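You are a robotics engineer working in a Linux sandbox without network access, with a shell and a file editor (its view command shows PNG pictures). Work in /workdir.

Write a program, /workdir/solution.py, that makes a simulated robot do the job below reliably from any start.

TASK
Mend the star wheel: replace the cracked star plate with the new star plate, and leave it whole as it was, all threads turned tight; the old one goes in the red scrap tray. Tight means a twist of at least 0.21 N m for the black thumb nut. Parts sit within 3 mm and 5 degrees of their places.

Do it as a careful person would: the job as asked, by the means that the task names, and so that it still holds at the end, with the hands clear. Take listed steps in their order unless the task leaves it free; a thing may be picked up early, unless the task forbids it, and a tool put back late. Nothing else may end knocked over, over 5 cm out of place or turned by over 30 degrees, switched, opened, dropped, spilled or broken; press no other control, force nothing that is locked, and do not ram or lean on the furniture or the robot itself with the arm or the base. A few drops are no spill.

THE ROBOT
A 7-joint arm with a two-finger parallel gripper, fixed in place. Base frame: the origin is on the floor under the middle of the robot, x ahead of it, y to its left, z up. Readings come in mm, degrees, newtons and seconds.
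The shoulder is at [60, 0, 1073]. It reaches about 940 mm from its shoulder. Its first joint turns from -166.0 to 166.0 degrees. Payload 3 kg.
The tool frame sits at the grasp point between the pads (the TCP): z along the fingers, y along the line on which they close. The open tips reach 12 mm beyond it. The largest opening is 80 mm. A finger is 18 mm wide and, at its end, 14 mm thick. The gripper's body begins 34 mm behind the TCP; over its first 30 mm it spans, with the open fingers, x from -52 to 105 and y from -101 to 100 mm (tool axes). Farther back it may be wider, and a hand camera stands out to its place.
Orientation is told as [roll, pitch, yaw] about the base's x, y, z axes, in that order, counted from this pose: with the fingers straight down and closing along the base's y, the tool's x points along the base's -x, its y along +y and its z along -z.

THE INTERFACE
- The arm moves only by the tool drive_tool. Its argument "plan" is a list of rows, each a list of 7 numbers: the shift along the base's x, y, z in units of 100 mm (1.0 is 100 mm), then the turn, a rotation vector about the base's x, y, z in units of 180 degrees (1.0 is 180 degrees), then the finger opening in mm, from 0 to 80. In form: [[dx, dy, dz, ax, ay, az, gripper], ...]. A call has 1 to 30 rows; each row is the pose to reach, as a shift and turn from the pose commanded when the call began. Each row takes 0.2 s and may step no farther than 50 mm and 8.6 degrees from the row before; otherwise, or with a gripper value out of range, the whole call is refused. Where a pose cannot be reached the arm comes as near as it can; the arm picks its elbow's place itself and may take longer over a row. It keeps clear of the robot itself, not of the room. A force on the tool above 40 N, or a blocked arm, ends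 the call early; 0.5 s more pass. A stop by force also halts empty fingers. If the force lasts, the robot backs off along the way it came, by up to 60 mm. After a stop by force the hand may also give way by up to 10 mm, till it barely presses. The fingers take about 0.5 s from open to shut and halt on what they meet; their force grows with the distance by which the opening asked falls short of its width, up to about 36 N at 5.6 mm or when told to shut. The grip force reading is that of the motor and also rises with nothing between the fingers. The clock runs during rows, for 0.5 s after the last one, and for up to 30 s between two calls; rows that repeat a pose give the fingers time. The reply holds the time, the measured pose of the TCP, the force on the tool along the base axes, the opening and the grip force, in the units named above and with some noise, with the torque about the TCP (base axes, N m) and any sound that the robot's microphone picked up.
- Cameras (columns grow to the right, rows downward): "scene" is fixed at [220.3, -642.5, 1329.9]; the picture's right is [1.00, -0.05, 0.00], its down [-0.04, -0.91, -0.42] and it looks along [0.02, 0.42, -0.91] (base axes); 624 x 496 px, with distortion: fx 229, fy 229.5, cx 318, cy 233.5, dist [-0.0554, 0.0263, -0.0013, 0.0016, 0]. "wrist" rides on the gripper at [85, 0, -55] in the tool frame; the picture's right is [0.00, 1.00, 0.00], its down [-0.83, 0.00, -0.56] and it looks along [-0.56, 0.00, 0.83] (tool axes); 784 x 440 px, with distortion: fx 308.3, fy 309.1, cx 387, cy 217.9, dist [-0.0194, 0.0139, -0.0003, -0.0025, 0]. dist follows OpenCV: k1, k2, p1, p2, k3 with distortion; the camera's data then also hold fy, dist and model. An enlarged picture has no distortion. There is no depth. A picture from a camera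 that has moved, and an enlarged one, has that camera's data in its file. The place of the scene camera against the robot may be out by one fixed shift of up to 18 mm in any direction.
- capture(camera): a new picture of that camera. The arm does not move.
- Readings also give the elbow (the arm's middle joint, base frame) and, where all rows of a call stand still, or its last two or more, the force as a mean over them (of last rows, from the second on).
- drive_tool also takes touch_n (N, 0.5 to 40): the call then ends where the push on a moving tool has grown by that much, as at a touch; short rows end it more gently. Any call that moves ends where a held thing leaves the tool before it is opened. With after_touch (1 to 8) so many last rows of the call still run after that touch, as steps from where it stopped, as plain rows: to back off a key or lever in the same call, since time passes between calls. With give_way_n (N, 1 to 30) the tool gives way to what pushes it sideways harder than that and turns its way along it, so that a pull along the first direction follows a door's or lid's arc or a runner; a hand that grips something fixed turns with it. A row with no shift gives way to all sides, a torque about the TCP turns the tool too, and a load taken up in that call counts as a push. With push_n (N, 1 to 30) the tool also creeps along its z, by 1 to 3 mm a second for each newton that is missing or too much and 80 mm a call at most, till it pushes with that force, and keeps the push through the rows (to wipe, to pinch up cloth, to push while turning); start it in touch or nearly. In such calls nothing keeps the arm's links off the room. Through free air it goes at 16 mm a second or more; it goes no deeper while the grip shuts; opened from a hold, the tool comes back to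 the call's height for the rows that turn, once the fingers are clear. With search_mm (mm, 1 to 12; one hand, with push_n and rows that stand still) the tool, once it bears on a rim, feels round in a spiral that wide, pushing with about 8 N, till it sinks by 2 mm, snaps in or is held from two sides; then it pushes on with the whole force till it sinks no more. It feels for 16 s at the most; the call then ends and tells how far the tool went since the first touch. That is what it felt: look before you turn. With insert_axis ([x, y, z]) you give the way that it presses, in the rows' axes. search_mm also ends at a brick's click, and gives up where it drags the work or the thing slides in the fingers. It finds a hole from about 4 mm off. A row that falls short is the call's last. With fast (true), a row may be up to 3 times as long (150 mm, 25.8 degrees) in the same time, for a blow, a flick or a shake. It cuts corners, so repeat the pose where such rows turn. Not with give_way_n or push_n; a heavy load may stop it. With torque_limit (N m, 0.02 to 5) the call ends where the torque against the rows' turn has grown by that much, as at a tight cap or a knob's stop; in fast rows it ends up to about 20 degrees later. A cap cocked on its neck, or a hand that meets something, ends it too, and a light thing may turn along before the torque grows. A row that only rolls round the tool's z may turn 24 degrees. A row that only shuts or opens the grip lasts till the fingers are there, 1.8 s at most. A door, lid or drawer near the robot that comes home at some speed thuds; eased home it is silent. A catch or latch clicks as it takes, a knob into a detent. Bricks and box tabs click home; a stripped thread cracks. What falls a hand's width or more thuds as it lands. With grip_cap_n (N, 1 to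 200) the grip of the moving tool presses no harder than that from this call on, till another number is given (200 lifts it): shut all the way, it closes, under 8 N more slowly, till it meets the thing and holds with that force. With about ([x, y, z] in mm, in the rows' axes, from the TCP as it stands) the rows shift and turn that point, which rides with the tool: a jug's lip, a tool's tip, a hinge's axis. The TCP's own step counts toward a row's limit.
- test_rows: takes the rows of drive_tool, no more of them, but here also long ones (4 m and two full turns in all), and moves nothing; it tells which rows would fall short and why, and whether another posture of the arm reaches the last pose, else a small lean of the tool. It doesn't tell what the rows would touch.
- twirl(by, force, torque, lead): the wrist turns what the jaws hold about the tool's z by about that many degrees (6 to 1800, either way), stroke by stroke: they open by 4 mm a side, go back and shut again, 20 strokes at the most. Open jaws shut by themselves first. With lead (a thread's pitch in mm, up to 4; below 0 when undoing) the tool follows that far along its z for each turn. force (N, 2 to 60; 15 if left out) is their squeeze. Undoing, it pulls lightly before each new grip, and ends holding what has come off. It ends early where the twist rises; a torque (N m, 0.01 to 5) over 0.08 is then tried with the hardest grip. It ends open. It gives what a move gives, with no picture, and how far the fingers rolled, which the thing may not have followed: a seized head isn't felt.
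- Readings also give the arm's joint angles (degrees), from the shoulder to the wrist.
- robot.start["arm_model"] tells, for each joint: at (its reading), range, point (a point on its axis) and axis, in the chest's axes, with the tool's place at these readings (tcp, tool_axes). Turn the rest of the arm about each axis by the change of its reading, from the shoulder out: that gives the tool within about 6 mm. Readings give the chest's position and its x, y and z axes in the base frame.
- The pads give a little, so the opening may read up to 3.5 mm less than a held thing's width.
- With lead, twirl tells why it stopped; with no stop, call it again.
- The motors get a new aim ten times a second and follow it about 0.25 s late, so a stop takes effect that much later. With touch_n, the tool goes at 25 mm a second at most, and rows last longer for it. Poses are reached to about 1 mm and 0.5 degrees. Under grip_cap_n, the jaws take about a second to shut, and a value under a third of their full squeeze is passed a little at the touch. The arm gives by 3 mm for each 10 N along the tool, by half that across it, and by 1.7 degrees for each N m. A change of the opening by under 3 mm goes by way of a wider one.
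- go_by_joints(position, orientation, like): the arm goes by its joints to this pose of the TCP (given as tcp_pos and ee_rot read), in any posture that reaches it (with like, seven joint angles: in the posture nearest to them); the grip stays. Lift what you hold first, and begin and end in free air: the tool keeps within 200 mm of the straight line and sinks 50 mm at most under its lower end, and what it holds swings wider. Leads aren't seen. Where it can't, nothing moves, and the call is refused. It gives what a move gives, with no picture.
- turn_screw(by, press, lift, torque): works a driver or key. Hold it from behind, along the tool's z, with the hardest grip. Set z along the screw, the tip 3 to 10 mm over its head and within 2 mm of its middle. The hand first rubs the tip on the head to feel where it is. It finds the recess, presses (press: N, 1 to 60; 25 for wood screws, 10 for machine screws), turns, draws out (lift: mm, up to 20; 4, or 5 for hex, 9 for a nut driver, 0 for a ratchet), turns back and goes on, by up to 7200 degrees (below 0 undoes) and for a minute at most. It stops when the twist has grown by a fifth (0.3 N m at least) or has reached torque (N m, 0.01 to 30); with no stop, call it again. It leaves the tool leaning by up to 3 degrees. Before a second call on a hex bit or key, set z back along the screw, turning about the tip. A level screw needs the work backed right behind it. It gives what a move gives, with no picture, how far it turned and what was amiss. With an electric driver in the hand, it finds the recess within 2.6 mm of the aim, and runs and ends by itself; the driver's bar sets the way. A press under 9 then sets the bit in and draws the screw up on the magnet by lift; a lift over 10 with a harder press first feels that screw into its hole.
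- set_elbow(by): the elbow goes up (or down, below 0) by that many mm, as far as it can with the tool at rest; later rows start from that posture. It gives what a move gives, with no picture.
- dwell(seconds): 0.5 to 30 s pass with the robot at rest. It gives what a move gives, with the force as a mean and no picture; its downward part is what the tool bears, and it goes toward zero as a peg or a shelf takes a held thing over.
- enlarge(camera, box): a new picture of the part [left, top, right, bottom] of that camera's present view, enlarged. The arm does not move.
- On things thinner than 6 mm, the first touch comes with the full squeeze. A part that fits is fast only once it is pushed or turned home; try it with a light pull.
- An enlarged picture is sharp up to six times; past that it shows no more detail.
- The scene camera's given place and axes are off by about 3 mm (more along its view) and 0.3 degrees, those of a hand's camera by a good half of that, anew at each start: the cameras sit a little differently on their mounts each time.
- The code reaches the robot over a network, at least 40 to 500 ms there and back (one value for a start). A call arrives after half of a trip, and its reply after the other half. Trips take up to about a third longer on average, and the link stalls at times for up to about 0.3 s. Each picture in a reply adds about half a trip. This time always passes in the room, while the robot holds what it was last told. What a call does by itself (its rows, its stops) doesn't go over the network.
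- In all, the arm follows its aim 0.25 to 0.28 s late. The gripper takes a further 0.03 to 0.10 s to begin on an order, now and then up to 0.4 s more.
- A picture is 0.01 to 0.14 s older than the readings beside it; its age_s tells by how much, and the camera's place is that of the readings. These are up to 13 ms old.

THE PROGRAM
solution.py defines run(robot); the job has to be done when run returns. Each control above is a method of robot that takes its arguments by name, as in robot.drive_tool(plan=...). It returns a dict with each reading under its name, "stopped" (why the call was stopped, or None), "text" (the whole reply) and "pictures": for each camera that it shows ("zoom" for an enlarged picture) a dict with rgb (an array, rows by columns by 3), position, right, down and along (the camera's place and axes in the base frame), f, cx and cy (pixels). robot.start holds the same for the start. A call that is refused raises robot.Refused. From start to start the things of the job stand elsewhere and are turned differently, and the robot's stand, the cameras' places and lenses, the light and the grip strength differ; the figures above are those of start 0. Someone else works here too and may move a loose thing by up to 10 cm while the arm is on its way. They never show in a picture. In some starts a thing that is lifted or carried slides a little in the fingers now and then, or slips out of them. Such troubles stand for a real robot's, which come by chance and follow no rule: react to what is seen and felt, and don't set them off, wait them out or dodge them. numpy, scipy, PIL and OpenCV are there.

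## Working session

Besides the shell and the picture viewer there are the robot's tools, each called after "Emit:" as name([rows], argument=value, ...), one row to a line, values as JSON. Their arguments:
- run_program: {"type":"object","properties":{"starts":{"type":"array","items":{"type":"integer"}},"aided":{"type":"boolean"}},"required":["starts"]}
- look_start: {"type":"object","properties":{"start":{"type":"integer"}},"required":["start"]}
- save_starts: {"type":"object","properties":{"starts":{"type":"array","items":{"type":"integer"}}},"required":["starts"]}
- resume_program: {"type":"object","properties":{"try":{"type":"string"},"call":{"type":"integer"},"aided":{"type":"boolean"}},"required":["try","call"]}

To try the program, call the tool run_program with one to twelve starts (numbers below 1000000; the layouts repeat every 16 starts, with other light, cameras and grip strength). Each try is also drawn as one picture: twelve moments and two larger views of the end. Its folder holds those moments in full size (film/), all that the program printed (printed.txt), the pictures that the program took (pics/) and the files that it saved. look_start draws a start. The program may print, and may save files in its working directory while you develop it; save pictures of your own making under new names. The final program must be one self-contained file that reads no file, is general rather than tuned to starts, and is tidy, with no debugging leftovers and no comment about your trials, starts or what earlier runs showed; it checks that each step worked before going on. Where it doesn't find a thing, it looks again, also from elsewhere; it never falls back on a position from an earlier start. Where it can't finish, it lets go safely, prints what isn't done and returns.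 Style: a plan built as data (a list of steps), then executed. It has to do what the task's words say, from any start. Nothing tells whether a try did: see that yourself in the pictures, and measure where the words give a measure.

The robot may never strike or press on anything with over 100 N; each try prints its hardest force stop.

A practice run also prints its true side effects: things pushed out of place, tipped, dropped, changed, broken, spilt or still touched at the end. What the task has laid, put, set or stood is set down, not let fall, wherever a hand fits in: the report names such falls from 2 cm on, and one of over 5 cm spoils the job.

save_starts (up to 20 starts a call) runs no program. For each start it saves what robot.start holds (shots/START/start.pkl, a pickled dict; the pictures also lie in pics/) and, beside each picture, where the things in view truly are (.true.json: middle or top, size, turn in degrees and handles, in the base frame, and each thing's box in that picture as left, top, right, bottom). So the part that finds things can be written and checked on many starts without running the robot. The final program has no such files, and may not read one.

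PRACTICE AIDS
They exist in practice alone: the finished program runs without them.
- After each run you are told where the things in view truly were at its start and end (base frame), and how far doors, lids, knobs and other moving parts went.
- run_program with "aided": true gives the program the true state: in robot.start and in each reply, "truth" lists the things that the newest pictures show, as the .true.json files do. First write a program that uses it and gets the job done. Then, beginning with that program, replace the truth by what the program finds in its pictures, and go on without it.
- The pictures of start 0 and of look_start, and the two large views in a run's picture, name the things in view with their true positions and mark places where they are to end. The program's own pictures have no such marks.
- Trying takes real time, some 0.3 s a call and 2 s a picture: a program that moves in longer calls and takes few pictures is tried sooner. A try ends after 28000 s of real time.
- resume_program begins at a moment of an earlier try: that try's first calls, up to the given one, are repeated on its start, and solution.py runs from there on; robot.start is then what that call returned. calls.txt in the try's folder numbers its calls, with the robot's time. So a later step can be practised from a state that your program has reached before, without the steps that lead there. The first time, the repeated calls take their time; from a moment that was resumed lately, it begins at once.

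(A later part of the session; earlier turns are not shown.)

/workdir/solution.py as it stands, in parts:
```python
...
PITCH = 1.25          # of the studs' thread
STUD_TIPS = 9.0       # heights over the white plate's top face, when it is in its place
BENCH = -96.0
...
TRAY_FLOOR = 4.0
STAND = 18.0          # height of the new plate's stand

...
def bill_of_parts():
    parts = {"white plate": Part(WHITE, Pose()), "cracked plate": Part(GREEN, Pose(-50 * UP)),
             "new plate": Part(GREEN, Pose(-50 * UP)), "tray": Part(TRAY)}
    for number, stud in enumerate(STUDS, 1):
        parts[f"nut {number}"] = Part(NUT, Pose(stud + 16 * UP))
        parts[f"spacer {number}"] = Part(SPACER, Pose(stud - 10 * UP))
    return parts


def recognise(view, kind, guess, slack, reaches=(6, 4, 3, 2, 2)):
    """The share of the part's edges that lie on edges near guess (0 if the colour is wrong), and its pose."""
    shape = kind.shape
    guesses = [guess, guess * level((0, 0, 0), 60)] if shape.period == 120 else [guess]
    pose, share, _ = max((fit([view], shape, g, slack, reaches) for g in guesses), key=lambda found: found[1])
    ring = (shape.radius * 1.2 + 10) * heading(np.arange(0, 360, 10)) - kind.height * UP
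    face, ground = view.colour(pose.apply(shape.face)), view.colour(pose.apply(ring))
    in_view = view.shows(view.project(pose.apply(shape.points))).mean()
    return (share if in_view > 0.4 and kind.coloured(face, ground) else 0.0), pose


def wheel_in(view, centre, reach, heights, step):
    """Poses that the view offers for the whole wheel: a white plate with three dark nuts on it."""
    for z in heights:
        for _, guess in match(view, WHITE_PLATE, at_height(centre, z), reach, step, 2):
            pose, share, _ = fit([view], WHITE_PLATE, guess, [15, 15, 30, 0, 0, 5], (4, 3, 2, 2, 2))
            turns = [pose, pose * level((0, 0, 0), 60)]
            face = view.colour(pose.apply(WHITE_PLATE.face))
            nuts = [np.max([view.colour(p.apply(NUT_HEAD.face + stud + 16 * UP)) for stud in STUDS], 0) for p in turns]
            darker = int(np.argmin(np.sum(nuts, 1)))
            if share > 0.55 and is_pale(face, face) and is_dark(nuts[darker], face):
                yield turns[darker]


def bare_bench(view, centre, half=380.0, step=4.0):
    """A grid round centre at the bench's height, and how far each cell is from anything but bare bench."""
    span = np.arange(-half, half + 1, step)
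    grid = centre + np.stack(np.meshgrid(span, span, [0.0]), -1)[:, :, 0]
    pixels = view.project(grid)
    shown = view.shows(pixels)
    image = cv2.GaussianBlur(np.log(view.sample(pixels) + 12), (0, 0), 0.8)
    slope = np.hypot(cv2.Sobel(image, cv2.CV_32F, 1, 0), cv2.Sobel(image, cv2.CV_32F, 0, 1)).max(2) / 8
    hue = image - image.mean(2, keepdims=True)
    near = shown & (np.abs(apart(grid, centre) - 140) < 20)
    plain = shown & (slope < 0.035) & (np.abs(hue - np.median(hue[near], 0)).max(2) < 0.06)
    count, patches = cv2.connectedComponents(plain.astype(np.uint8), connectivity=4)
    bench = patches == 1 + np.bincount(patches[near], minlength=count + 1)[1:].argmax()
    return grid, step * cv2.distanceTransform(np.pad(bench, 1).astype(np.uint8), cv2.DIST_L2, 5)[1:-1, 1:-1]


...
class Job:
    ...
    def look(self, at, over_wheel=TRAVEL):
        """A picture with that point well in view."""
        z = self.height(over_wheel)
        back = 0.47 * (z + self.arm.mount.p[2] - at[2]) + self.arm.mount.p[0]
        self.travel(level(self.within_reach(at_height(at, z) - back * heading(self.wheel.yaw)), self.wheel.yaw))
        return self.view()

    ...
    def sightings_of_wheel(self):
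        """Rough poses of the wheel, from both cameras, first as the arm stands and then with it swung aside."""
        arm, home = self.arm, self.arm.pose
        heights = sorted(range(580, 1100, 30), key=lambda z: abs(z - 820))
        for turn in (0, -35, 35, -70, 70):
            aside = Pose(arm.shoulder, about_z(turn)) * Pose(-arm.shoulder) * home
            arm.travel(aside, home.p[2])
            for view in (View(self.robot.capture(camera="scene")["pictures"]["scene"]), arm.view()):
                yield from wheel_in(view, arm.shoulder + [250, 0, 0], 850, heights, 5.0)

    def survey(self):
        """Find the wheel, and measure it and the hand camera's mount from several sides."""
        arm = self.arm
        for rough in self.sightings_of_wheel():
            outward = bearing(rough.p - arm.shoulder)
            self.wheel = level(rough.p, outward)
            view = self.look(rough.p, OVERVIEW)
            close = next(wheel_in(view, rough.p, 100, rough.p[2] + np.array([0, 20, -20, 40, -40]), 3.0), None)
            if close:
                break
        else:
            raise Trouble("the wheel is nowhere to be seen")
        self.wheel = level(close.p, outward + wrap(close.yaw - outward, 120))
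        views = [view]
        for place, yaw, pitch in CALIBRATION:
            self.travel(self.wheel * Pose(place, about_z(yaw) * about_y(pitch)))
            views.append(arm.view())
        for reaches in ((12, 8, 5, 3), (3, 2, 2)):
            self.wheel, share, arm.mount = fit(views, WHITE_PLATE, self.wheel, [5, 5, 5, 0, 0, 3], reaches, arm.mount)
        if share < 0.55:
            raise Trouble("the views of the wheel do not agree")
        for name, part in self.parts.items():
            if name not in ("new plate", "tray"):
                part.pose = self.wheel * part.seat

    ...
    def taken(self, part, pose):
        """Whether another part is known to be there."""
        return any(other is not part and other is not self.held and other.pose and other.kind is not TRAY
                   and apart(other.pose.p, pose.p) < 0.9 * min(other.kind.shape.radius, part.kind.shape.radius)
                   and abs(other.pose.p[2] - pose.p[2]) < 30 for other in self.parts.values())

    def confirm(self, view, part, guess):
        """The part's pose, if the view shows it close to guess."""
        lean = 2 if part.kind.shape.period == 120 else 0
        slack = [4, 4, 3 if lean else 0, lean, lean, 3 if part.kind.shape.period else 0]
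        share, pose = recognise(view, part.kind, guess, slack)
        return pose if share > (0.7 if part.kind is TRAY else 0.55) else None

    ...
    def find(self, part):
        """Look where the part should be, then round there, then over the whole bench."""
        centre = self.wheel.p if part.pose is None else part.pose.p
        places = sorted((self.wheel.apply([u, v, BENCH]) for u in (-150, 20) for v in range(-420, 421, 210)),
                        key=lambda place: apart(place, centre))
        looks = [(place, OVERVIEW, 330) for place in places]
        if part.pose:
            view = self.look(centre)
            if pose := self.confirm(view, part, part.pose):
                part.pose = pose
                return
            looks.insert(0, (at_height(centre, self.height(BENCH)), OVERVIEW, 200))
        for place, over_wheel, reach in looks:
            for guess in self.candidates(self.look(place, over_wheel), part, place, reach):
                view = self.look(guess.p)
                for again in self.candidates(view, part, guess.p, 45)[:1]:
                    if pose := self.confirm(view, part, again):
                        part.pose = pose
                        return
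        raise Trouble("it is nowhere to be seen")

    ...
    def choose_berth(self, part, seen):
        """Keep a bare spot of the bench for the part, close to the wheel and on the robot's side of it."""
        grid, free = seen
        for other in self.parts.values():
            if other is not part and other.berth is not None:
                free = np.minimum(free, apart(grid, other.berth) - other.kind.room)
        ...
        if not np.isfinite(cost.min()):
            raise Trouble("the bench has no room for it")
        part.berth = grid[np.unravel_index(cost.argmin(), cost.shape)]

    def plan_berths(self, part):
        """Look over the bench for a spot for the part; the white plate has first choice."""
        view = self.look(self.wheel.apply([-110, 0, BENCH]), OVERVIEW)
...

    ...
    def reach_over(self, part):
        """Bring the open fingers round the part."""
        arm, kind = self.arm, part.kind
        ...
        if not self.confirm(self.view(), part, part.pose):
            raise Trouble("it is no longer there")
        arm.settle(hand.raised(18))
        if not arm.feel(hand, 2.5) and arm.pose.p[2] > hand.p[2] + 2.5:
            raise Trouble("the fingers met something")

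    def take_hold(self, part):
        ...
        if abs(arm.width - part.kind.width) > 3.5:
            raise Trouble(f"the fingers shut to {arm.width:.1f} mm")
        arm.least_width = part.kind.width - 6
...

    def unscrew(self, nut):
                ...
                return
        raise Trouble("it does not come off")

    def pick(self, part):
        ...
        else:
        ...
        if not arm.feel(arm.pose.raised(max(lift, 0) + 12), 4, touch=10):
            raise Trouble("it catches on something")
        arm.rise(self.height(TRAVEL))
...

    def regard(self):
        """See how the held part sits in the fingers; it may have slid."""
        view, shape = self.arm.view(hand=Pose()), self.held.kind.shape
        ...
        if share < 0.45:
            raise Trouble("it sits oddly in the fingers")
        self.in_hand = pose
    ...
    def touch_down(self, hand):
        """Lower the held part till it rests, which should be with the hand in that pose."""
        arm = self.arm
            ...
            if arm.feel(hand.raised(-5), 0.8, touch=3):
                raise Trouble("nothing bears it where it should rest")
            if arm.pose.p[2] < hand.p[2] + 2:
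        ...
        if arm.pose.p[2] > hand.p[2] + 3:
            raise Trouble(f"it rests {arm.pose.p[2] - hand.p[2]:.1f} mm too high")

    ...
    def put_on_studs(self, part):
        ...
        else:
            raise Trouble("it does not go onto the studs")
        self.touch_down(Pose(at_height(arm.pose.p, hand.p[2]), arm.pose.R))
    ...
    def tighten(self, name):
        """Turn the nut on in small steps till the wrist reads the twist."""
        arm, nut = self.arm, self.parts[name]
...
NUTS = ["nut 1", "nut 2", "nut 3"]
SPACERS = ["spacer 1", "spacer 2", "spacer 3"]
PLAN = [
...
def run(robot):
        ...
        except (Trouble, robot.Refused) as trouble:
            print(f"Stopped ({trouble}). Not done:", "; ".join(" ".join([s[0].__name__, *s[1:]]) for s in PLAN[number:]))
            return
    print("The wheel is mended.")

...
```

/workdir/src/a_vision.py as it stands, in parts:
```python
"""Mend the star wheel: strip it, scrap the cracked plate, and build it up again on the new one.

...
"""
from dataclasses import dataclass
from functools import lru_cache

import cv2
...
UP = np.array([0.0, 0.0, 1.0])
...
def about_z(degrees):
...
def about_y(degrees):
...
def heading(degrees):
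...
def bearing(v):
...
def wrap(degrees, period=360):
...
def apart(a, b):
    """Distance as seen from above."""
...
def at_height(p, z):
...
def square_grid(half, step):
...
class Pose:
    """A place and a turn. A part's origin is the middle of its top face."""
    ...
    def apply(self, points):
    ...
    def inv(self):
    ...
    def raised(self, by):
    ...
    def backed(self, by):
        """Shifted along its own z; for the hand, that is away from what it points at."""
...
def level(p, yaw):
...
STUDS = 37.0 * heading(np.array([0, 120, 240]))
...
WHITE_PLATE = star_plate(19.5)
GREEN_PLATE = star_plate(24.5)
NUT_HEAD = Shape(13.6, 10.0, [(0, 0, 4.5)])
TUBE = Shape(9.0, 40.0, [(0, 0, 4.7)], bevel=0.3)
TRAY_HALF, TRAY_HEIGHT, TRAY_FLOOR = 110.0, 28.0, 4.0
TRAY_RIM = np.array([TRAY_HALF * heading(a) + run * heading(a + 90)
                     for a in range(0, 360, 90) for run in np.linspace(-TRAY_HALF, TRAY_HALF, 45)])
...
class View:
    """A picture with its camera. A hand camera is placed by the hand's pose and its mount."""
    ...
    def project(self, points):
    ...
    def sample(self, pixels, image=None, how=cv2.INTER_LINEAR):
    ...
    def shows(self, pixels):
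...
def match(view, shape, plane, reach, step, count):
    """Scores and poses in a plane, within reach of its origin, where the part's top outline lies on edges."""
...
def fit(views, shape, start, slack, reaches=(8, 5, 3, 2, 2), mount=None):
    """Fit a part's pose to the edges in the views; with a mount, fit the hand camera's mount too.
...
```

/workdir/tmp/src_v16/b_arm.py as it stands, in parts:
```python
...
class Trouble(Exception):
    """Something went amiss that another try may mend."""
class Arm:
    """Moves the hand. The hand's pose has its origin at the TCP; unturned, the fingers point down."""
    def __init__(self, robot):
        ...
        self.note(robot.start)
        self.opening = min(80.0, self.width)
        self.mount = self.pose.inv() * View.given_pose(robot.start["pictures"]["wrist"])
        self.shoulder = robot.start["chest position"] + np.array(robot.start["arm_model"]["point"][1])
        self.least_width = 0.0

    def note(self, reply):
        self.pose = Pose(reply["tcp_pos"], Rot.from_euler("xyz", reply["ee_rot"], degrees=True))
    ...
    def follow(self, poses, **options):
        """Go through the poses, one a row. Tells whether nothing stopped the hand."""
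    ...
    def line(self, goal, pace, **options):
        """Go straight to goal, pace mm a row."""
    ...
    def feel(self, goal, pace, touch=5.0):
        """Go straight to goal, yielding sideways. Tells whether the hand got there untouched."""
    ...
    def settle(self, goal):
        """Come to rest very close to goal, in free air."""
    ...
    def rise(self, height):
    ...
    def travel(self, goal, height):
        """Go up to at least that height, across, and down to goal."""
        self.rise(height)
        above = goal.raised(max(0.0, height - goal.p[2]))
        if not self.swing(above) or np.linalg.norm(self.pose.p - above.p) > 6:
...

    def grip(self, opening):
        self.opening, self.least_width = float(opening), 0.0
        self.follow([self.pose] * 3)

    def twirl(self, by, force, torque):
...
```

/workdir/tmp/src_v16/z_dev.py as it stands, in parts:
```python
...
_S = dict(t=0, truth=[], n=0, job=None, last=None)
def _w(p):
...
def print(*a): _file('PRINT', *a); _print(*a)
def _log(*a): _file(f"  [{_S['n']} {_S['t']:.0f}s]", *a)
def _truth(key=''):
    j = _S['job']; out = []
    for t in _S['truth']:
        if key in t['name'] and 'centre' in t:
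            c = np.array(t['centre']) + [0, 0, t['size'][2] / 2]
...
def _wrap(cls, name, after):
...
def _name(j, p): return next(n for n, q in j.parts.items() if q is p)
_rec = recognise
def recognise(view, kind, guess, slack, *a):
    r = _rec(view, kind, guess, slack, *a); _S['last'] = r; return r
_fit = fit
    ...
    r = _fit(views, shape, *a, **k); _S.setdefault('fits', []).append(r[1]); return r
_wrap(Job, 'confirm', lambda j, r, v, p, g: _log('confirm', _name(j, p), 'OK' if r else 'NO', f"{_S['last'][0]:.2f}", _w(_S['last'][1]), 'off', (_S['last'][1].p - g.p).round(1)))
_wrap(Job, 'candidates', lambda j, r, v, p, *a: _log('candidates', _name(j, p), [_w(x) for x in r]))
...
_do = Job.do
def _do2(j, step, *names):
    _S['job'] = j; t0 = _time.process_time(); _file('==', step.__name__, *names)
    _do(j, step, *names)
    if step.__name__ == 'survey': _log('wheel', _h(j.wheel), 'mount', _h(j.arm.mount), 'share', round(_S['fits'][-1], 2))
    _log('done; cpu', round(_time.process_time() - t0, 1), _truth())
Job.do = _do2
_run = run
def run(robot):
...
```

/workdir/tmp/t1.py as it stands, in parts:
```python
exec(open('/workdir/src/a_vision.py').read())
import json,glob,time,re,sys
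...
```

```bash
cd /workdir; grep -h "twist at the wrist" runs/01[56]*/log.txt | sed 's/.*twirl at \[\([^]]*\)\].*/\1/' | awk '{print $3}' | sort -n | tr '\n' ' '; cat > src/c_job.py <<'E'


# ---------------------------------------------------------------- the parts

PITCH = 1.25          # of the studs' thread
STUD_TIPS = 9.0       # heights over the white plate's top face, when it is in its place
BENCH = -96.0
TRAVEL = 70.0
OVERVIEW = 190.0
TIGHT = 0.32          # N m; the task asks for 0.21 at least
TRIES = 6


def is_dark(face, ground):
    return face.sum() < 0.6 * ground.sum()


def is_green(face, ground):
    return face[1] > max(face[0], face[2], 1.15 * (face[0] + face[2]) / 2)


def is_pale(face, ground):
    return not is_dark(face, ground) and not is_green(face, ground) and face.max() < 1.7 * face.min()


@dataclass(frozen=True, eq=False)
class Kind:
    shape: Shape
    height: float     # from its foot to its top face
    coloured: object  # tells from the colours of its face and of the ground round it whether it can be this
    share: float      # of its edges that a close picture has to show
    room: float       # radius of bare bench that it needs
    grips: tuple      # poses of the hand in the part's frame
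    opening: float    # of the fingers, to reach over it
    width: float      # that the fingers read when they hold it

    @property
    def is_plate(self):
        return self.shape.period is not None


def round_grips(depth):
    return tuple(level(-depth * UP, yaw) for yaw in range(0, 360, 30))


def tooth_grips(radius):
    """Across the neck of a tooth between two studs, with the finger tips just short of the lower face."""
    return tuple(level(radius * heading(a) + 3 * UP, a + 180) for a in (60, 180, 300))


NUT = Kind(NUT_HEAD, 16, is_dark, 0.47, 30, round_grips(1.5), 44, 27)
SPACER = Kind(TUBE, 40, is_pale, 0.55, 30, round_grips(7), 36, 17.6)
WHITE = Kind(WHITE_PLATE, 10, is_pale, 0.62, 100, tooth_grips(67.5), 57, 44)
GREEN = Kind(GREEN_PLATE, 10, is_green, 0.62, 100, tooth_grips(67), 46, 34)


@dataclass(eq=False)
class Part:
    kind: Kind
    seat: Pose            # its place in the wheel, in the wheel's frame
    pose: Pose = None     # where it was last seen or put
    berth: object = None  # the spot that is kept for its foot while it is off the wheel


def bill_of_parts():
    parts = {"white plate": Part(WHITE, Pose()), "cracked plate": Part(GREEN, Pose(-50 * UP)),
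             "new plate": Part(GREEN, Pose(-50 * UP))}
    for number, stud in enumerate(STUDS, 1):
        parts[f"nut {number}"] = Part(NUT, Pose(stud + 16 * UP))
        parts[f"spacer {number}"] = Part(SPACER, Pose(stud - 10 * UP))
    return parts


def looks_like(view, kind, pose):
    """Whether that pose is fairly in view and has the part's colour."""
    shape = kind.shape
    ring = (shape.radius * 1.2 + 10) * heading(np.arange(0, 360, 10)) - kind.height * UP
    return (view.shows(view.project(pose.apply(shape.points))).mean() > 0.4
            and kind.coloured(view.colour(pose.apply(shape.face)), view.colour(pose.apply(ring))))


def recognise(view, kind, guess):
    """The share of the part's edges that lie on edges near guess (0 if the colour is wrong), and its pose."""
    guesses = [guess, guess * level((0, 0, 0), 60)] if kind.is_plate else [guess]
    slack = [5, 5, 8, 5, 5, 3] if kind.is_plate else [4, 4, 0, 0, 0, 0]
    fits = [fit([view], kind.shape, start, slack, (6, 4, 3, 2, 2)) for start in guesses]
    pose, share, _ = max(fits, key=lambda found: found[1])
    return share * looks_like(view, kind, pose), pose


def wheel_in(view, centre, reach, heights, step):
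    """Poses that the view offers for the whole wheel: a white plate with three dark nuts on it."""
    for z in heights:
        for _, guess in match(view, WHITE_PLATE, Pose(at_height(centre, z)), reach, step, 2):
            pose, share, _ = fit([view], WHITE_PLATE, guess, [15, 15, 30, 0, 0, 5], (4, 3, 2, 2, 2))
            turns = [pose, pose * level((0, 0, 0), 60)]
            face = view.colour(pose.apply(WHITE_PLATE.face))
            nuts = [np.max([view.colour(p.apply(NUT_HEAD.face + stud + 16 * UP)) for stud in STUDS], 0) for p in turns]
            darker = int(np.argmin(np.sum(nuts, 1)))
            if share > 0.55 and is_pale(face, face) and is_dark(nuts[darker], face):
                yield turns[darker]


def tray_in(view, centre, step=3.0):
    """The pose of the tray's rim (None without a large red patch), and the share of the tray that is in view.

    A spot counts as tray if the picture is red there both at the rim's height and at the floor's.
    """
    grid = centre + square_grid(400, step)
    pixels = view.project(np.stack([grid, grid - (TRAY_HEIGHT - TRAY_FLOOR) * UP]))
    colour, shown = view.sample(pixels), view.shows(pixels).all(0)
    red = shown & (colour[..., 0] > 1.4 * colour[..., 1:].max(-1)).all(0)
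    votes, cells = (2 * red - shown).astype(np.float32), square_grid(1.45 * TRAY_HALF, step)

    def covered(points, pose):
        return np.abs(pose.inv().apply(points)[..., :2]).max(-1) < TRAY_HALF

    yaws = np.arange(0, 90, 2.0)
    scores = np.array([cv2.filter2D(votes, -1, covered(cells, level((0, 0, 0), yaw)).astype(np.float32),
                                    borderType=cv2.BORDER_CONSTANT) for yaw in yaws])
    turn, row, column = np.unravel_index(scores.argmax(), scores.shape)
    pose = level(grid[row, column], yaws[turn])
    inside = covered(grid, pose)
    return (pose if red[inside].mean() > 0.25 else None), shown[inside].mean()


def bare_bench(view, centre, step=4.0):
    """A grid round centre at the bench's height, and how far each cell is from anything but bare bench."""
    grid = centre + square_grid(380, step)
    pixels = view.project(grid)
    shown = view.shows(pixels)
    image = cv2.GaussianBlur(np.log(view.sample(pixels) + 12), (0, 0), 0.8)
    slope = np.hypot(cv2.Sobel(image, cv2.CV_32F, 1, 0), cv2.Sobel(image, cv2.CV_32F, 0, 1)).max(2) / 8
    hue = image - image.mean(2, keepdims=True)
    near = shown & (np.abs(apart(grid, centre) - 140) < 20)
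    plain = shown & (slope < 0.035) & (np.abs(hue - np.median(hue[near], 0)).max(2) < 0.06)
    count, patches = cv2.connectedComponents(plain.astype(np.uint8), connectivity=4)
    bench = patches == 1 + np.bincount(patches[near], minlength=count + 1)[1:].argmax()
    return grid, step * cv2.distanceTransform(np.pad(bench, 1).astype(np.uint8), cv2.DIST_L2, 5)[1:-1, 1:-1]


# ---------------------------------------------------------------- the job

class Job:
    def __init__(self, robot):
        self.robot = robot
        self.arm = Arm(robot)
        self.parts = bill_of_parts()
        self.wheel = None     # the white plate's seat, with x along the stud that points away from the robot
        self.tray = None      # the middle of its rim
        self.held = None      # the part in the fingers
        self.in_hand = None   # its pose in the hand's frame
        self.missed = []      # poses of the hand that have given no hold since the last one

    def height(self, over_wheel):
        return self.wheel.p[2] + over_wheel

    def travel(self, hand):
        self.arm.travel(hand, self.height(TRAVEL))

    def within_reach(self, p):
        out = at_height(p - self.arm.shoulder, 0)
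        return p + out * (np.clip(np.linalg.norm(out), 340, 765) / np.linalg.norm(out) - 1)

    # ------------------------------------------------------------ finding things

    def look(self, at, over_wheel=TRAVEL):
        """A picture with that point well in view."""
        z = self.height(over_wheel)
        back = 0.47 * (z + self.arm.mount.p[2] - at[2]) + self.arm.mount.p[0]
        self.travel(level(self.within_reach(at_height(at, z) - back * heading(self.wheel.yaw)), self.wheel.yaw))
        return self.view()

    def view(self):
        if self.held is None:
            return self.arm.view()
        rim = self.held.kind.shape.radius * heading(np.arange(0, 360, 20))
        return self.arm.view(hidden=[self.in_hand.apply(np.vstack([rim, rim - self.held.kind.height * UP]))])

    def sightings_of_wheel(self):
        """Rough poses of the wheel, from both cameras, first as the arm stands and then with it swung aside."""
        arm = self.arm
        heights = sorted(range(580, 1100, 30), key=lambda z: abs(z - 820))
        for turn in (0, -35, 35, -70, 70):
            arm.travel(Pose(arm.shoulder, about_z(turn)) * Pose(-arm.shoulder) * arm.home, arm.home.p[2])
            for view in (View(self.robot.capture(camera="scene")["pictures"]["scene"]), arm.view()):
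                yield from wheel_in(view, arm.shoulder + [250, 0, 0], 850, heights, 5.0)

    def places(self, last):
        """Spots that cover the bench, beginning where a thing was last."""
        spots = [self.wheel.apply([u, v, BENCH]) for u in (20, -150) for v in range(-420, 421, 210)]
        centre = at_height((last or self.wheel).p, self.height(BENCH))
        return [centre] + sorted(spots, key=lambda spot: apart(spot, centre))

    @staticmethod
    def planes(kind, place, leaning):
        """The planes that a part's top face may lie in, over that place on the bench."""
        if not kind.is_plate:
            return [Pose(place + kind.height * UP)]
        return [Pose(place + z * UP, Rot.from_rotvec(tilt * heading(way), degrees=True))
                for tilt in ((0, 15, 30, 45) if leaning else (0,))
                for way in np.linspace(0, 360, tilt // 3 + 1, endpoint=False)
                for z in range(kind.height - 2 * tilt, 125 + 2 * tilt, 20)]

    def taken(self, part, pose):
        """Whether another part is known to be there."""
        return any(other is not part and other.pose and abs(other.pose.p[2] - pose.p[2]) < 30
                   and apart(other.pose.p, pose.p) < (part.kind.shape.radius if other.kind is part.kind else 9)
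                   for other in self.parts.values())

    @staticmethod
    def confirm(view, part, guess):
        """The part's pose, if the view shows it close to guess."""
        share, pose = recognise(view, part.kind, guess)
        return pose if share > part.kind.share else None

    def candidates(self, view, part, planes, reach):
        """Poses in or near those planes where the view seems to show the part, the best first."""
        kind, found = part.kind, []
        step, count = (5.0, 2) if kind.is_plate else (2.0, 12)
        matches = [item for plane in planes for item in match(view, kind.shape, plane, reach, step, count)]
        guesses = (guess for _, guess in sorted(matches, key=lambda item: -item[0]) if looks_like(view, kind, guess))
        for share, pose in sorted((recognise(view, kind, g) for g in islice(guesses, 30)), key=lambda item: -item[0]):
            if share > kind.share - 0.08 and not self.taken(part, pose) and all(apart(pose.p, f.p) > 10 for f in found):
                found.append(pose)
        return found[:3]

    def spot(self, part, guess):
        """Look closely at guess. Tells whether the part is about there, and notes its pose."""
        view = self.look(guess.p)
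        pose = self.confirm(view, part, guess)
        if pose is None:
            pose = next((self.confirm(view, part, near) for near in self.candidates(view, part, [guess], 40)), None)
        part.pose = pose or part.pose
        return pose is not None

    def find(self, part):
        """Look where the part should be, then round there, then over the whole bench; a plate may be leaning."""
        if part.pose and self.spot(part, part.pose):
            return
        places = self.places(part.pose)
        looks = [(place, 330, False) for place in places] + [(place, 170, True) for place in places]
        if part.pose:
            looks.insert(0, (places[0], 200, True))
        for place, reach, leaning in looks:
            view = self.look(place, OVERVIEW)
            for guess in self.candidates(view, part, self.planes(part.kind, place, leaning), reach):
                if self.spot(part, guess):
                    return
        raise Trouble("it is nowhere to be seen")

    def check(self, part, place, tolerance):
        """See that the part has stayed in that place."""
        if (not self.spot(part, part.pose) or part.pose.tilt > 3
                or np.linalg.norm(part.pose.p - place.p) > tolerance):
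            raise Trouble("it is not where it was put")

    def choose_berth(self, part, seen):
        """Keep a bare spot of the bench for the part, close to the wheel and on the robot's side of it."""
        grid, free = seen
        for other in self.parts.values():
            if other is not part and other.berth is not None:
                free = np.minimum(free, apart(grid, other.berth) - other.kind.room)
        out = apart(grid, self.arm.shoulder)
        from_wheel = apart(grid, self.wheel.p)
        cost = from_wheel + 20 * np.maximum(0, part.kind.room + 8 - free)
        usable = (out > 330) & (out < 730) & (from_wheel > 150) & (self.wheel.inv().apply(grid)[..., 0] < -60)
        cost[~usable | (free < part.kind.room - 10)] = np.inf
        if not np.isfinite(cost.min()):
            raise Trouble("the bench has no room for it")
        part.berth = grid[np.unravel_index(cost.argmin(), cost.shape)]

    def plan_berth(self, part):
        """Look over the bench for a spot for the part; the white plate has first choice."""
        view = self.look(self.wheel.apply([-110, 0, BENCH]), OVERVIEW)
        seen = bare_bench(view, at_height(self.wheel.p, self.height(BENCH)))
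        white = self.parts["white plate"]
        if white.berth is None and part is not white:
            self.choose_berth(white, seen)
        self.choose_berth(part, seen)

    # ------------------------------------------------------------ handling things

    def is_on_studs(self, part):
        off = self.wheel.inv().apply(part.pose.p) - part.seat.p
        return apart(off, 0) < 8 and off[2] > -5

    def clearance(self, hand, part):
        """How far the open hand in that pose stays from the things round the part."""
        fingers = [(x, s * (part.kind.opening / 2 + y), -12) for s in (-1, 1) for x in (-9, 9) for y in (0, 14)]
        body = [(x, y, 34) for x in (-35, 35) for y in range(-102, 103, 34)]
        camera = [(x, y, 34) for x in (-70, -105) for y in (-20, 20)]
        points = hand.apply(fingers + body + camera)
        posts = [(other.pose.p, other.kind.shape.radius) for other in self.parts.values()
                 if other is not part and other.pose]
        posts += [(p, 3) for p in self.tray.apply(TRAY_RIM)]
        posts += [(self.wheel.apply(stud + STUD_TIPS * UP), 4) for stud in STUDS] + [(self.wheel.p - 60 * UP, 92)]
        gaps = [np.maximum(apart(points, top) - radius, points[:, 2] - top[2]).min() for top, radius in posts]
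        return min(*gaps, points[len(fingers):, 2].min() - self.height(BENCH))

    def handiest(self, hands, part):
        """Of these poses of the hand, one that is clear of things, in easy reach, and faces away from the robot."""
        def cost(hand):
            out = apart(hand.p, self.arm.shoulder)
            missed = sum(apart(hand.p, m.p) < 5 and abs(wrap(hand.yaw - m.yaw)) < 15 for m in self.missed)
            return (abs(wrap(hand.yaw - self.wheel.yaw)) + 30 * max(0, 8 - self.clearance(hand, part))
                    + 5 * max(0, out - 780, 320 - out) + 100 * missed)
        return min(hands, key=cost)

    def hand_for(self, place, turn):
        """The hand's pose that brings the held part to that place, turned by any multiple of turn."""
        turned = [place * level((0, 0, 0), yaw) for yaw in range(0, 360, turn)]
        return self.handiest([pose * self.in_hand.inv() for pose in turned], self.held)

    def reach_over(self, part):
        """Bring the open fingers round the part."""
        arm, kind = self.arm, part.kind
        self.find(part)
        if not kind.is_plate:
            axis = self.wheel.apply(part.seat.p) if self.is_on_studs(part) else part.pose.p
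            part.pose = level(at_height(axis, part.pose.p[2]), self.wheel.yaw)
        hand = self.handiest([part.pose * grip for grip in kind.grips], part)
        self.missed.append(hand)
        arm.opening = float(kind.opening)
        self.travel(hand.backed(40))
        seen = self.confirm(self.view(), part, part.pose)
        if seen is None or apart(seen.p, part.pose.p) > 4:
            raise Trouble("it is no longer there")
        arm.settle(hand.backed(18))
        if not arm.feel(hand, 2.5) and hand.inv().apply(arm.pose.p)[2] > 2.5:
            raise Trouble("the fingers met something")

    def take_hold(self, part):
        arm = self.arm
        if abs(arm.width - part.kind.width) > 3.5:
            raise Trouble(f"the fingers shut to {arm.width:.1f} mm")
        arm.least_width = part.kind.width - 6
        self.held, self.in_hand, self.missed = part, arm.pose.inv() * part.pose, []
        if not part.kind.is_plate:
            self.in_hand = Pose(self.in_hand.p * [1, 0, 1])

    def unscrew(self, nut):
        for _ in range(5):
            self.arm.twirl(-1800, force=30, torque=1.0)
            if self.arm.opening == 0:
                nut.pose = self.arm.pose.raised(1.5)
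                return
        raise Trouble("it does not come off")

    def pick(self, part):
        """Take the part and lift it clear; near the studs it is felt up till it is over their tips."""
        arm, kind = self.arm, part.kind
        self.reach_over(part)
        if kind is NUT and self.is_on_studs(part):
            self.unscrew(part)
        else:
            arm.grip(0, give_way_n=3.0)
        self.take_hold(part)
        near_studs = apart(part.pose.p, self.wheel.p) < kind.shape.radius + 45
        lift = self.height(STUD_TIPS) + kind.height - part.pose.p[2] if near_studs else 0
        if not arm.feel(arm.pose.raised(max(lift, 0) + 12), 4, touch=10):
            raise Trouble("it catches on something")
        arm.rise(self.height(TRAVEL))
        self.regard()

    def regard(self):
        """See how the held part sits in the fingers; it may have slid."""
        view, kind = self.arm.view(hand=Pose()), self.held.kind
        slack = [3, 2, 3, 2, 8, 3] if kind.is_plate else [2, 0.5, 2, 0, 0, 0]

        def fitted(slide, lean):
            start = Pose(slide * UP, about_y(lean)) * self.in_hand
            pose, share, _ = fit([view], kind.shape, start, slack, (5, 3, 2, 2))
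            return share - (0 if kind.is_plate else 0.015 * abs(lean)), pose

        share, pose = fitted(0, 0)
        if share < 0.7:
            leans = range(-12, 41, 4) if kind.is_plate else range(-24, 25, 8)
            share, pose = max((fitted(slide, lean) for slide in range(-10, 7, 2) for lean in leans),
                              key=lambda found: found[0])
        if share < kind.share - 0.1:
            raise Trouble("it sits oddly in the fingers")
        self.in_hand = pose

    def carry(self, place, turn):
        """Bring the held part high over the place."""
        hand = self.hand_for(place, turn)
        self.travel(hand.raised(self.height(TRAVEL) - hand.p[2]))
        self.regard()

    def touch_down(self, hand):
        """Lower the held part till it rests, which should be with the hand in that pose."""
        arm = self.arm
        for _ in range(3):
            if arm.pose.p[2] > hand.p[2] + 6 and not arm.feel(hand.raised(5), 3, touch=6):
                continue
            if arm.feel(hand.raised(-5), 0.8, touch=3):
                raise Trouble("nothing bears it where it should rest")
            if arm.pose.p[2] < hand.p[2] + 2:
                return
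        if arm.pose.p[2] > hand.p[2] + 3:
            raise Trouble(f"it rests {arm.pose.p[2] - hand.p[2]:.1f} mm too high")

    def let_go(self, opening):
        arm = self.arm
        if self.held:
            self.held.pose, self.held = arm.pose * self.in_hand, None
        arm.grip(opening)
        arm.feel(arm.pose.backed(25), 5, touch=10)
        arm.rise(self.height(TRAVEL))

    def set_down(self, place):
        """Lower the held part from high over the place, and leave it there."""
        part = self.held
        self.travel(self.hand_for(place, 30).raised(40))
        self.regard()
        hand = self.hand_for(place, 30)
        self.arm.settle(hand.raised(15))
        self.touch_down(hand)
        self.let_go(part.kind.opening)
        part.pose = level(at_height(part.pose.p, place.p[2]), part.pose.yaw)
        self.check(part, place, 12)

    def park(self, part):
        """Set the held part down at its berth. A berth that it can't be lowered onto is given up."""
        if part.berth is None:
            self.plan_berth(part)
        place = level(part.berth + part.kind.height * UP, self.wheel.yaw)
        self.carry(place, 30)
        try:
            self.set_down(place)
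        except Trouble:
            if self.held and self.arm.holding:
                part.berth = None
            raise

    def put_in_tray(self, part):
        for _ in range(3):
            place = level(self.tray.p + (TRAY_FLOOR + part.kind.height - TRAY_HEIGHT) * UP, self.wheel.yaw)
            self.carry(place, 30)
            seen, _ = tray_in(self.view(), self.tray.p)
            if seen is None:
                break
            if apart(seen.p, self.tray.p) < 8:
                return self.set_down(place)
            self.tray = seen
        raise Trouble("the tray is no longer there")

    def put_on_studs(self, part):
        """Thread the held part onto the studs, feeling round if it meets their tips, and lower it to its seat."""
        arm, kind = self.arm, part.kind
        seat, turn = self.wheel * part.seat, kind.shape.period or 30
        slide = self.height(STUD_TIPS) + kind.height - seat.p[2]
        self.carry(seat, turn)
        for offset in [np.zeros(3), *1.3 * heading(np.arange(0, 360, 60)), *2.6 * heading(np.arange(0, 360, 30))]:
            aim = Pose(seat.p + offset, seat.R)
            arm.settle(self.hand_for(aim, turn).raised(slide + 8))
            self.regard()
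            hand = self.hand_for(aim, turn)
            arm.settle(hand.raised(slide + 3))
            if arm.feel(hand.raised(slide - 6), 1.0, touch=4):
                break
        else:
            raise Trouble("it does not go onto the studs")
        self.touch_down(Pose(at_height(arm.pose.p, hand.p[2]), arm.pose.R))
        self.let_go(kind.opening)
        part.pose = seat
        self.check(part, seat, 4)
        part.pose = seat

    def start_thread(self, nut):
        """Stand the held nut on its stud."""
        seat = self.wheel * nut.seat
        slide = self.height(STUD_TIPS) + NUT.height - seat.p[2]
        self.carry(seat, 30)
        self.arm.settle(self.hand_for(seat, 30).raised(slide + 8))
        self.regard()
        if self.in_hand.tilt > 3:
            raise Trouble("it sits askew in the fingers")
        hand = self.hand_for(seat, 30)
        self.arm.settle(hand.raised(slide + 3))
        self.touch_down(hand.raised(slide - 2))

    def run_down(self, nut):
        """Twirl the nut between the fingers down its stud till the twist rises."""
        arm = self.arm
        self.held, nut.pose = None, self.wheel * nut.seat
        for _ in range(4):
            arm.twirl(1800, force=20, torque=TIGHT)
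            if arm.stopped:
                break
        is_down = "twist" in arm.stopped and arm.pose.p[2] < nut.pose.p[2] + 3.5
        self.let_go(NUT.opening)
        if not is_down:
            raise Trouble("it does not run down")

    def recover(self):
        """Get the hand clear, with its part if it still holds it."""
        arm = self.arm
        if self.held and arm.holding:
            arm.feel(arm.pose.raised(max(0.0, self.height(TRAVEL) - arm.pose.p[2])), 4, touch=15)
        else:
            self.let_go(max(arm.width + 8, 44))

    def give_up(self):
        """Set down what the hand holds, right below, and get clear."""
        arm = self.arm
        with suppress(Trouble, self.robot.Refused):
            if self.held and arm.holding:
                arm.feel(Pose(at_height(arm.pose.p, self.height(BENCH)), arm.pose.R), 3, touch=4)
        with suppress(Trouble, self.robot.Refused):
            if self.wheel:
                self.let_go(max(arm.width + 12, 44))

    # ------------------------------------------------------------ the steps

    def survey(self):
        """Find the wheel, and measure it and the hand camera's mount from several sides."""
        arm = self.arm
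        for rough in self.sightings_of_wheel():
            outward = bearing(rough.p - arm.shoulder)
            self.wheel = level(rough.p, outward)
            view = self.look(rough.p, OVERVIEW)
            close = next(wheel_in(view, rough.p, 100, rough.p[2] + np.array([0, 20, -20, 40, -40]), 3.0), None)
            if close:
                break
        else:
            raise Trouble("the wheel is nowhere to be seen")
        self.wheel = level(close.p, outward + wrap(close.yaw - outward, 120))
        views = [view]
        for place, yaw, pitch in CALIBRATION:
            self.travel(self.wheel * Pose(place, about_z(yaw) * about_y(pitch)))
            views.append(arm.view())
        mount = arm.mount
        for reaches in ((12, 8, 5, 3), (3, 2, 2)):
            self.wheel, share, mount = fit(views, WHITE_PLATE, self.wheel, [5, 5, 5, 0, 0, 3], reaches, mount)
        if share < 0.55:
            raise Trouble("the views of the wheel do not agree")
        arm.mount = mount
        for name, part in self.parts.items():
            if name != "new plate":
                part.pose = self.wheel * part.seat

    def locate_tray(self):
        for place in self.places(self.tray):
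            for _ in range(3):
                pose, in_view = tray_in(self.look(place, OVERVIEW), place + TRAY_HEIGHT * UP)
                if pose is None:
                    break
                if in_view > 0.9 and apart(pose.p, place) < 100:
                    self.tray = pose
                    return
                place = pose.p - TRAY_HEIGHT * UP
        raise Trouble("the tray is nowhere to be seen")

    def locate(self, name):
        """Find a loose part; the spot where it lies is kept for it."""
        part = self.parts[name]
        self.find(part)
        part.berth = part.pose.p - part.kind.height * UP

    def lay_aside(self, name):
        part = self.parts[name]
        if not self.held:
            if self.is_on_studs(part):
                self.plan_berth(part)
            self.pick(part)
        self.park(part)

    def scrap(self, name):
        part = self.parts[name]
        self.locate_tray()
        if not self.held:
            self.pick(part)
        self.put_in_tray(part)

    def mount(self, name):
        """Put the part in its place in the wheel. After a failed try it is first set down for a fresh grip."""
        part = self.parts[name]
        if self.held:
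            self.park(part)
        self.pick(part)
        if part.kind is NUT:
            self.start_thread(part)
            self.run_down(part)
        else:
            self.put_on_studs(part)

    def tighten(self, name):
        """Turn the nut on in small steps till the wrist reads the twist."""
        arm, nut = self.arm, self.parts[name]
        self.reach_over(nut)
        arm.grip(0)
        for _ in range(25):
            arm.line(arm.pose * level((0, 0, 0), -1.5), 1)
            if arm.torque[2] > TIGHT:
                print(f"{name} is tight: {arm.torque[2]:.2f} N m")
                return self.let_go(NUT.opening)
        self.run_down(nut)
        raise Trouble("it was still loose")

    def stand_clear(self):
        self.look(self.wheel.apply([-60, 0, 0]), OVERVIEW)

    def do(self, step, *names):
        """Carry out a step of the plan, with further tries after a trouble. Tells whether it is done."""
        for attempt in range(TRIES):
            try:
                if attempt and self.wheel:
                    self.recover()
                step(self, *names)
                return True
            except (Trouble, self.robot.Refused) as trouble:
                print(f"{words(step, *names)}: {trouble}")
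        return False


def words(step, *names):
    return " ".join([step.__name__.replace("_", " "), *names])


# Poses of the hand in the wheel's frame (place, yaw, pitch) from which the camera is calibrated.
CALIBRATION = [((0, 0, 110), 180, 0), ((0, 0, 110), 90, 0), ((-40, 0, 135), 0, -25), ((-20, 70, 110), 0, 0),
               ((0, 0, 75), 0, 0)]

NUTS = ["nut 1", "nut 2", "nut 3"]
SPACERS = ["spacer 1", "spacer 2", "spacer 3"]
PLAN = [
    (Job.survey,),
    (Job.locate_tray,),
    (Job.locate, "new plate"),
    *[(Job.lay_aside, name) for name in NUTS + ["white plate"] + SPACERS],
    (Job.scrap, "cracked plate"),
    *[(Job.mount, name) for name in ["new plate"] + SPACERS + ["white plate"] + NUTS],
    *[(Job.tighten, name) for name in NUTS],
    (Job.stand_clear,),
]


def run(robot):
    job = Job(robot)
    for number, step in enumerate(PLAN):
        if not job.do(*step):
            job.give_up()
            print("Not done:", "; ".join(words(*left) for left in PLAN[number:]))
            return
    print("The wheel is mended.")
E
python3 - <<'E'
def edit(p,pairs):
    s=open(p).read()
    for a,b in pairs:
        assert s.count(a)==1,(s.count(a),a); s=s.replace(a,b)
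    open(p,'w').write(s)
edit('/workdir/src/a_vision.py',[("from dataclasses import dataclass\nfrom functools import lru_cache\n","from contextlib import suppress\nfrom dataclasses import dataclass\nfrom functools import lru_cache\nfrom itertools import islice\n")])
edit('/workdir/src/b_arm.py',[
("        self.opening = min(80.0, self.width)\n        self.mount","        self.home = self.pose\n        self.opening = min(80.0, self.width)\n        self.mount"),
("        self.least_width = 0.0\n\n    def note","        self.least_width = 0.0    # under which the fingers have lost what they held\n\n    @property\n    def holding(self):\n        return self.width > self.least_width > 0\n\n    def note"),
('''        """Go up to at least that height, across, and down to goal."""
        self.rise(height)
''','''        """Go up to at least that height, higher with a leaning hand, across, and down to goal."""
        height += 2.5 * max(0.0, self.pose.tilt - 3, goal.tilt - 3)
        self.rise(height)
'''),
('''    def grip(self, opening):
        self.opening, self.least_width = float(opening), 0.0
        self.follow([self.pose] * 3)
''','''    def grip(self, opening, **options):
        self.opening, self.least_width = min(80.0, float(opening)), 0.0
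        self.follow([self.pose] * 3, **options)
''')])
edit('/workdir/src/z_dev.py',[
('''def recognise(view, kind, guess, slack, *a):
    r = _rec(view, kind, guess, slack, *a);''','''def recognise(view, kind, guess):
    r = _rec(view, kind, guess);'''),
('''_wrap(Job, 'confirm', lambda j, r, v, p, g: _log('confirm', _name(j, p), 'OK' if r else 'NO', f"{_S['last'][0]:.2f}", _w(_S['last'][1]), 'off', (_S['last'][1].p - g.p).round(1)))''',
'''_conf = Job.confirm
def _confirm(j, v, p, g):
    r = _conf(v, p, g)
    _log('confirm', _name(j, p), 'OK' if r else 'NO', f"{_S['last'][0]:.2f}", _w(_S['last'][1]), 'off', (_S['last'][1].p - g.p).round(1), '| true', _truth(_name(j, p).split()[0]))
    return r
Job.confirm = _confirm
_tray = tray_in
def tray_in(v, c):
    r = _tray(v, c); _log('tray', r[0] and _w(r[0]), f"in view {r[1]:.2f}", '| true', _truth('tray')); return r'''),
('''    _do(j, step, *names)
''','''    r = _do(j, step, *names)
'''),
('''round(_time.process_time() - t0, 1), _truth())
''','''round(_time.process_time() - t0, 1), _truth())
    return r
'''),
("    j = _S['job']; out = []\n","    j = _S['job']; out = []\n    if j.wheel is None: return ''\n"),
("if step.__name__ == 'survey':","if step.__name__ == 'survey' and r:")])
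E
cat > tmp/drops.py <<'E'


def drop(j, where):
    part = j.parts["new plate"]
    if not _S.get(where):
        _S[where] = 1
        j.pick(part)
        u, v, yaw = map(float, where.split())
        j.carry(j.wheel * level((u, v, 0), yaw), 360)
        j.arm.grip(50)
        j.arm.least_width = 60
        raise Trouble("dropped on purpose")
    if not j.held:
        j.pick(part)
    j.park(part)
PLAN = PLAN[:3] + [(drop, w) for w in ["0 130 0", "-110 60 20", "-10 55 0", "-25 -160 0", "0 200 0", "-100 -70 -20", "-150 100 0"]]
E
./build.sh tmp/drops.py && python3 -c "
import pyflakes" 2>&1; python3 -c "exec(open('solution.py').read())"
```

```text
13.2 13.7 14. 14.1 14.1 14.1 14.2 14.2 14.4 14.5 14.7 14.8 14.8 15.1 15.5 15.5 15.6 15.6 15.8 16.2 16.7 16.8 16.9 17. 17.4 17.8 18.5 22.5 Traceback (most recent call last):
  File "<string>", line 2, in <module>
    import pyflakes
ModuleNotFoundError: No module named 'pyflakes'
```

```bash
cd /workdir; grep -B4 -A1 "twist at the wrist" runs/01[56]*/log.txt | grep -B4 -A1 " 22.5\] r.*twist\| 18.5\] r.*twist\| 13.2\] r.*twist" | cut -c1-230
```

```text
runs/016_start5/log.txt-  [413 1060s] drive_tool at [39.   0.8 22. ] r[-0.1 -2.2  0. ] F [-0.2, 0.2, 0.4] T [0.01, -0.01, -0.01] w 27.1  stopped in row 6: TOUCH 
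runs/016_start5/log.txt-  [413 1060s] down: dz 1.5 part at [37.  -0.3 24.5] r[ 0.  -0.2  0. ]
runs/016_start5/log.txt-  [414 1122s] twirl at [36.1  1.  20. ] r[   1.4   -1.5 -101.2] F [-0.3, -0.2, 1.0] T [-0.05, 0.03, 0.0] w 43.0 1000.0  
runs/016_start5/log.txt-  [415 1182s] twirl at [35.7 -0.3 18.5] r[   0.7   -0.9 -102. ] F [0.1, 0.9, 0.7] T [0.01, 0.02, -0.06] w 41.9 900.0  
runs/016_start5/log.txt:  [416 1227s] twirl at [36.4 -0.6 18.5] r[-0.3 -0.9 30.4] F [-0.4, -0.2, 0.5] T [-0.03, 0.01, 0.0] w 42.0 285.0 the twist at the wrist rose to the torque asked for 
runs/016_start5/log.txt-  [419 1231s] done; cpu 2.3 new[-1, 0, -50] spacer[36, 0, -10] white[0, 1, 0] nut[36, 1, 34] nut[-125, -83, -80] nut[-193, -95, -80] cracked[-7, -270, -82] tray[-7, -270, -68] leaflet[260, 239, 169]
--
runs/016_start5/log.txt-  [466 1486s] regard [-1.5 -1.   2.8] r[-0.1  2.   0. ] share 0.72/0.72 was [-1.1 -1.   2.5] r[-0.   1.8  0. ] w 27.3
runs/016_start5/log.txt-  [468 1489s] drive_tool at [-16.8 -31.5  21.7] r[ 0.3 -1.9  0.2] F [-0.2, -0.5, 0.5] T [-0.04, 0.01, -0.03] w 27.3  stopped in row 8: TOUCH 
runs/016_start5/log.txt-  [468 1489s] down: dz 1.4 part at [-18.3 -32.5  24.4] r[0.2 0.1 0.2]
runs/016_start5/log.txt-  [469 1551s] twirl at [-19.3 -32.5  24.4] r[   1.9   -1.4 -109.9] F [-0.2, -0.4, -0.2] T [-0.02, 0.01, -0.01] w 42.8 1010.0  
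runs/016_start5/log.txt:  [470 1606s] twirl at [-19.5 -32.7  22.5] r[-0.9 -1.2 49. ] F [0.4, 0.2, 0.5] T [0.0, 0.03, -0.02] w 42.4 554.0 the twist at the wrist rose to the torque asked for 
runs/016_start5/log.txt-  [473 1611s] done; cpu 2.1 new[-1, 0, -50] spacer[36, 0, -10] spacer[-19, -31, -10] white[0, 1, 0] nut[36, -1, 16] nut[-19, 32, 16] nut[-18, -31, 32]tilt2 cracked[-7, -270, -82] tray[-7, -270, -68] leaflet
--
runs/016_start9/log.txt-  [466 1475s] drive_tool at [-18.  -32.1  21. ] r[ 0.3 -1.7 -0.2] F [0.0, 0.1, 0.2] T [0.03, -0.02, 0.0] w 26.9  stopped in row 6: TOUCH 
runs/016_start9/log.txt-  [466 1475s] down: dz 1.1 part at [-18.3 -32.   24.1] r[-0.  -0.1 -0.2]
runs/016_start9/log.txt-  [467 1536s] twirl at [-19.2 -31.3  17.4] r[   2.1   -0.9 -151. ] F [0.3, 0.3, 0.2] T [0.0, -0.01, -0.02] w 42.3 1050.0  
runs/016_start9/log.txt-  [468 1596s] twirl at [-19.2 -31.6  13.4] r[   2.4   -1.1 -151.4] F [0.2, -0.3, -0.6] T [0.01, -0.01, 0.0] w 43.3 900.0  
runs/016_start9/log.txt:  [469 1621s] twirl at [-18.8 -31.9  13.2] r[  0.2  -0.9 -62. ] F [0.1, -0.5, -0.1] T [0.0, 0.02, -0.05] w 42.4 149.0 the twist at the wrist rose to the torque asked for 
runs/016_start9/log.txt-  [472 1626s] done; cpu 3.9 new[0, 0, -50] spacer[37, 0, -10] spacer[-20, -32, -10] white[0, 0, 0] nut[37, 0, 16] nut[-18, 32, 16] nut[-20, -32, 33]tilt2 cracked[-9, -270, -82] tray[-8, -270, -68] leaflet[3
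```

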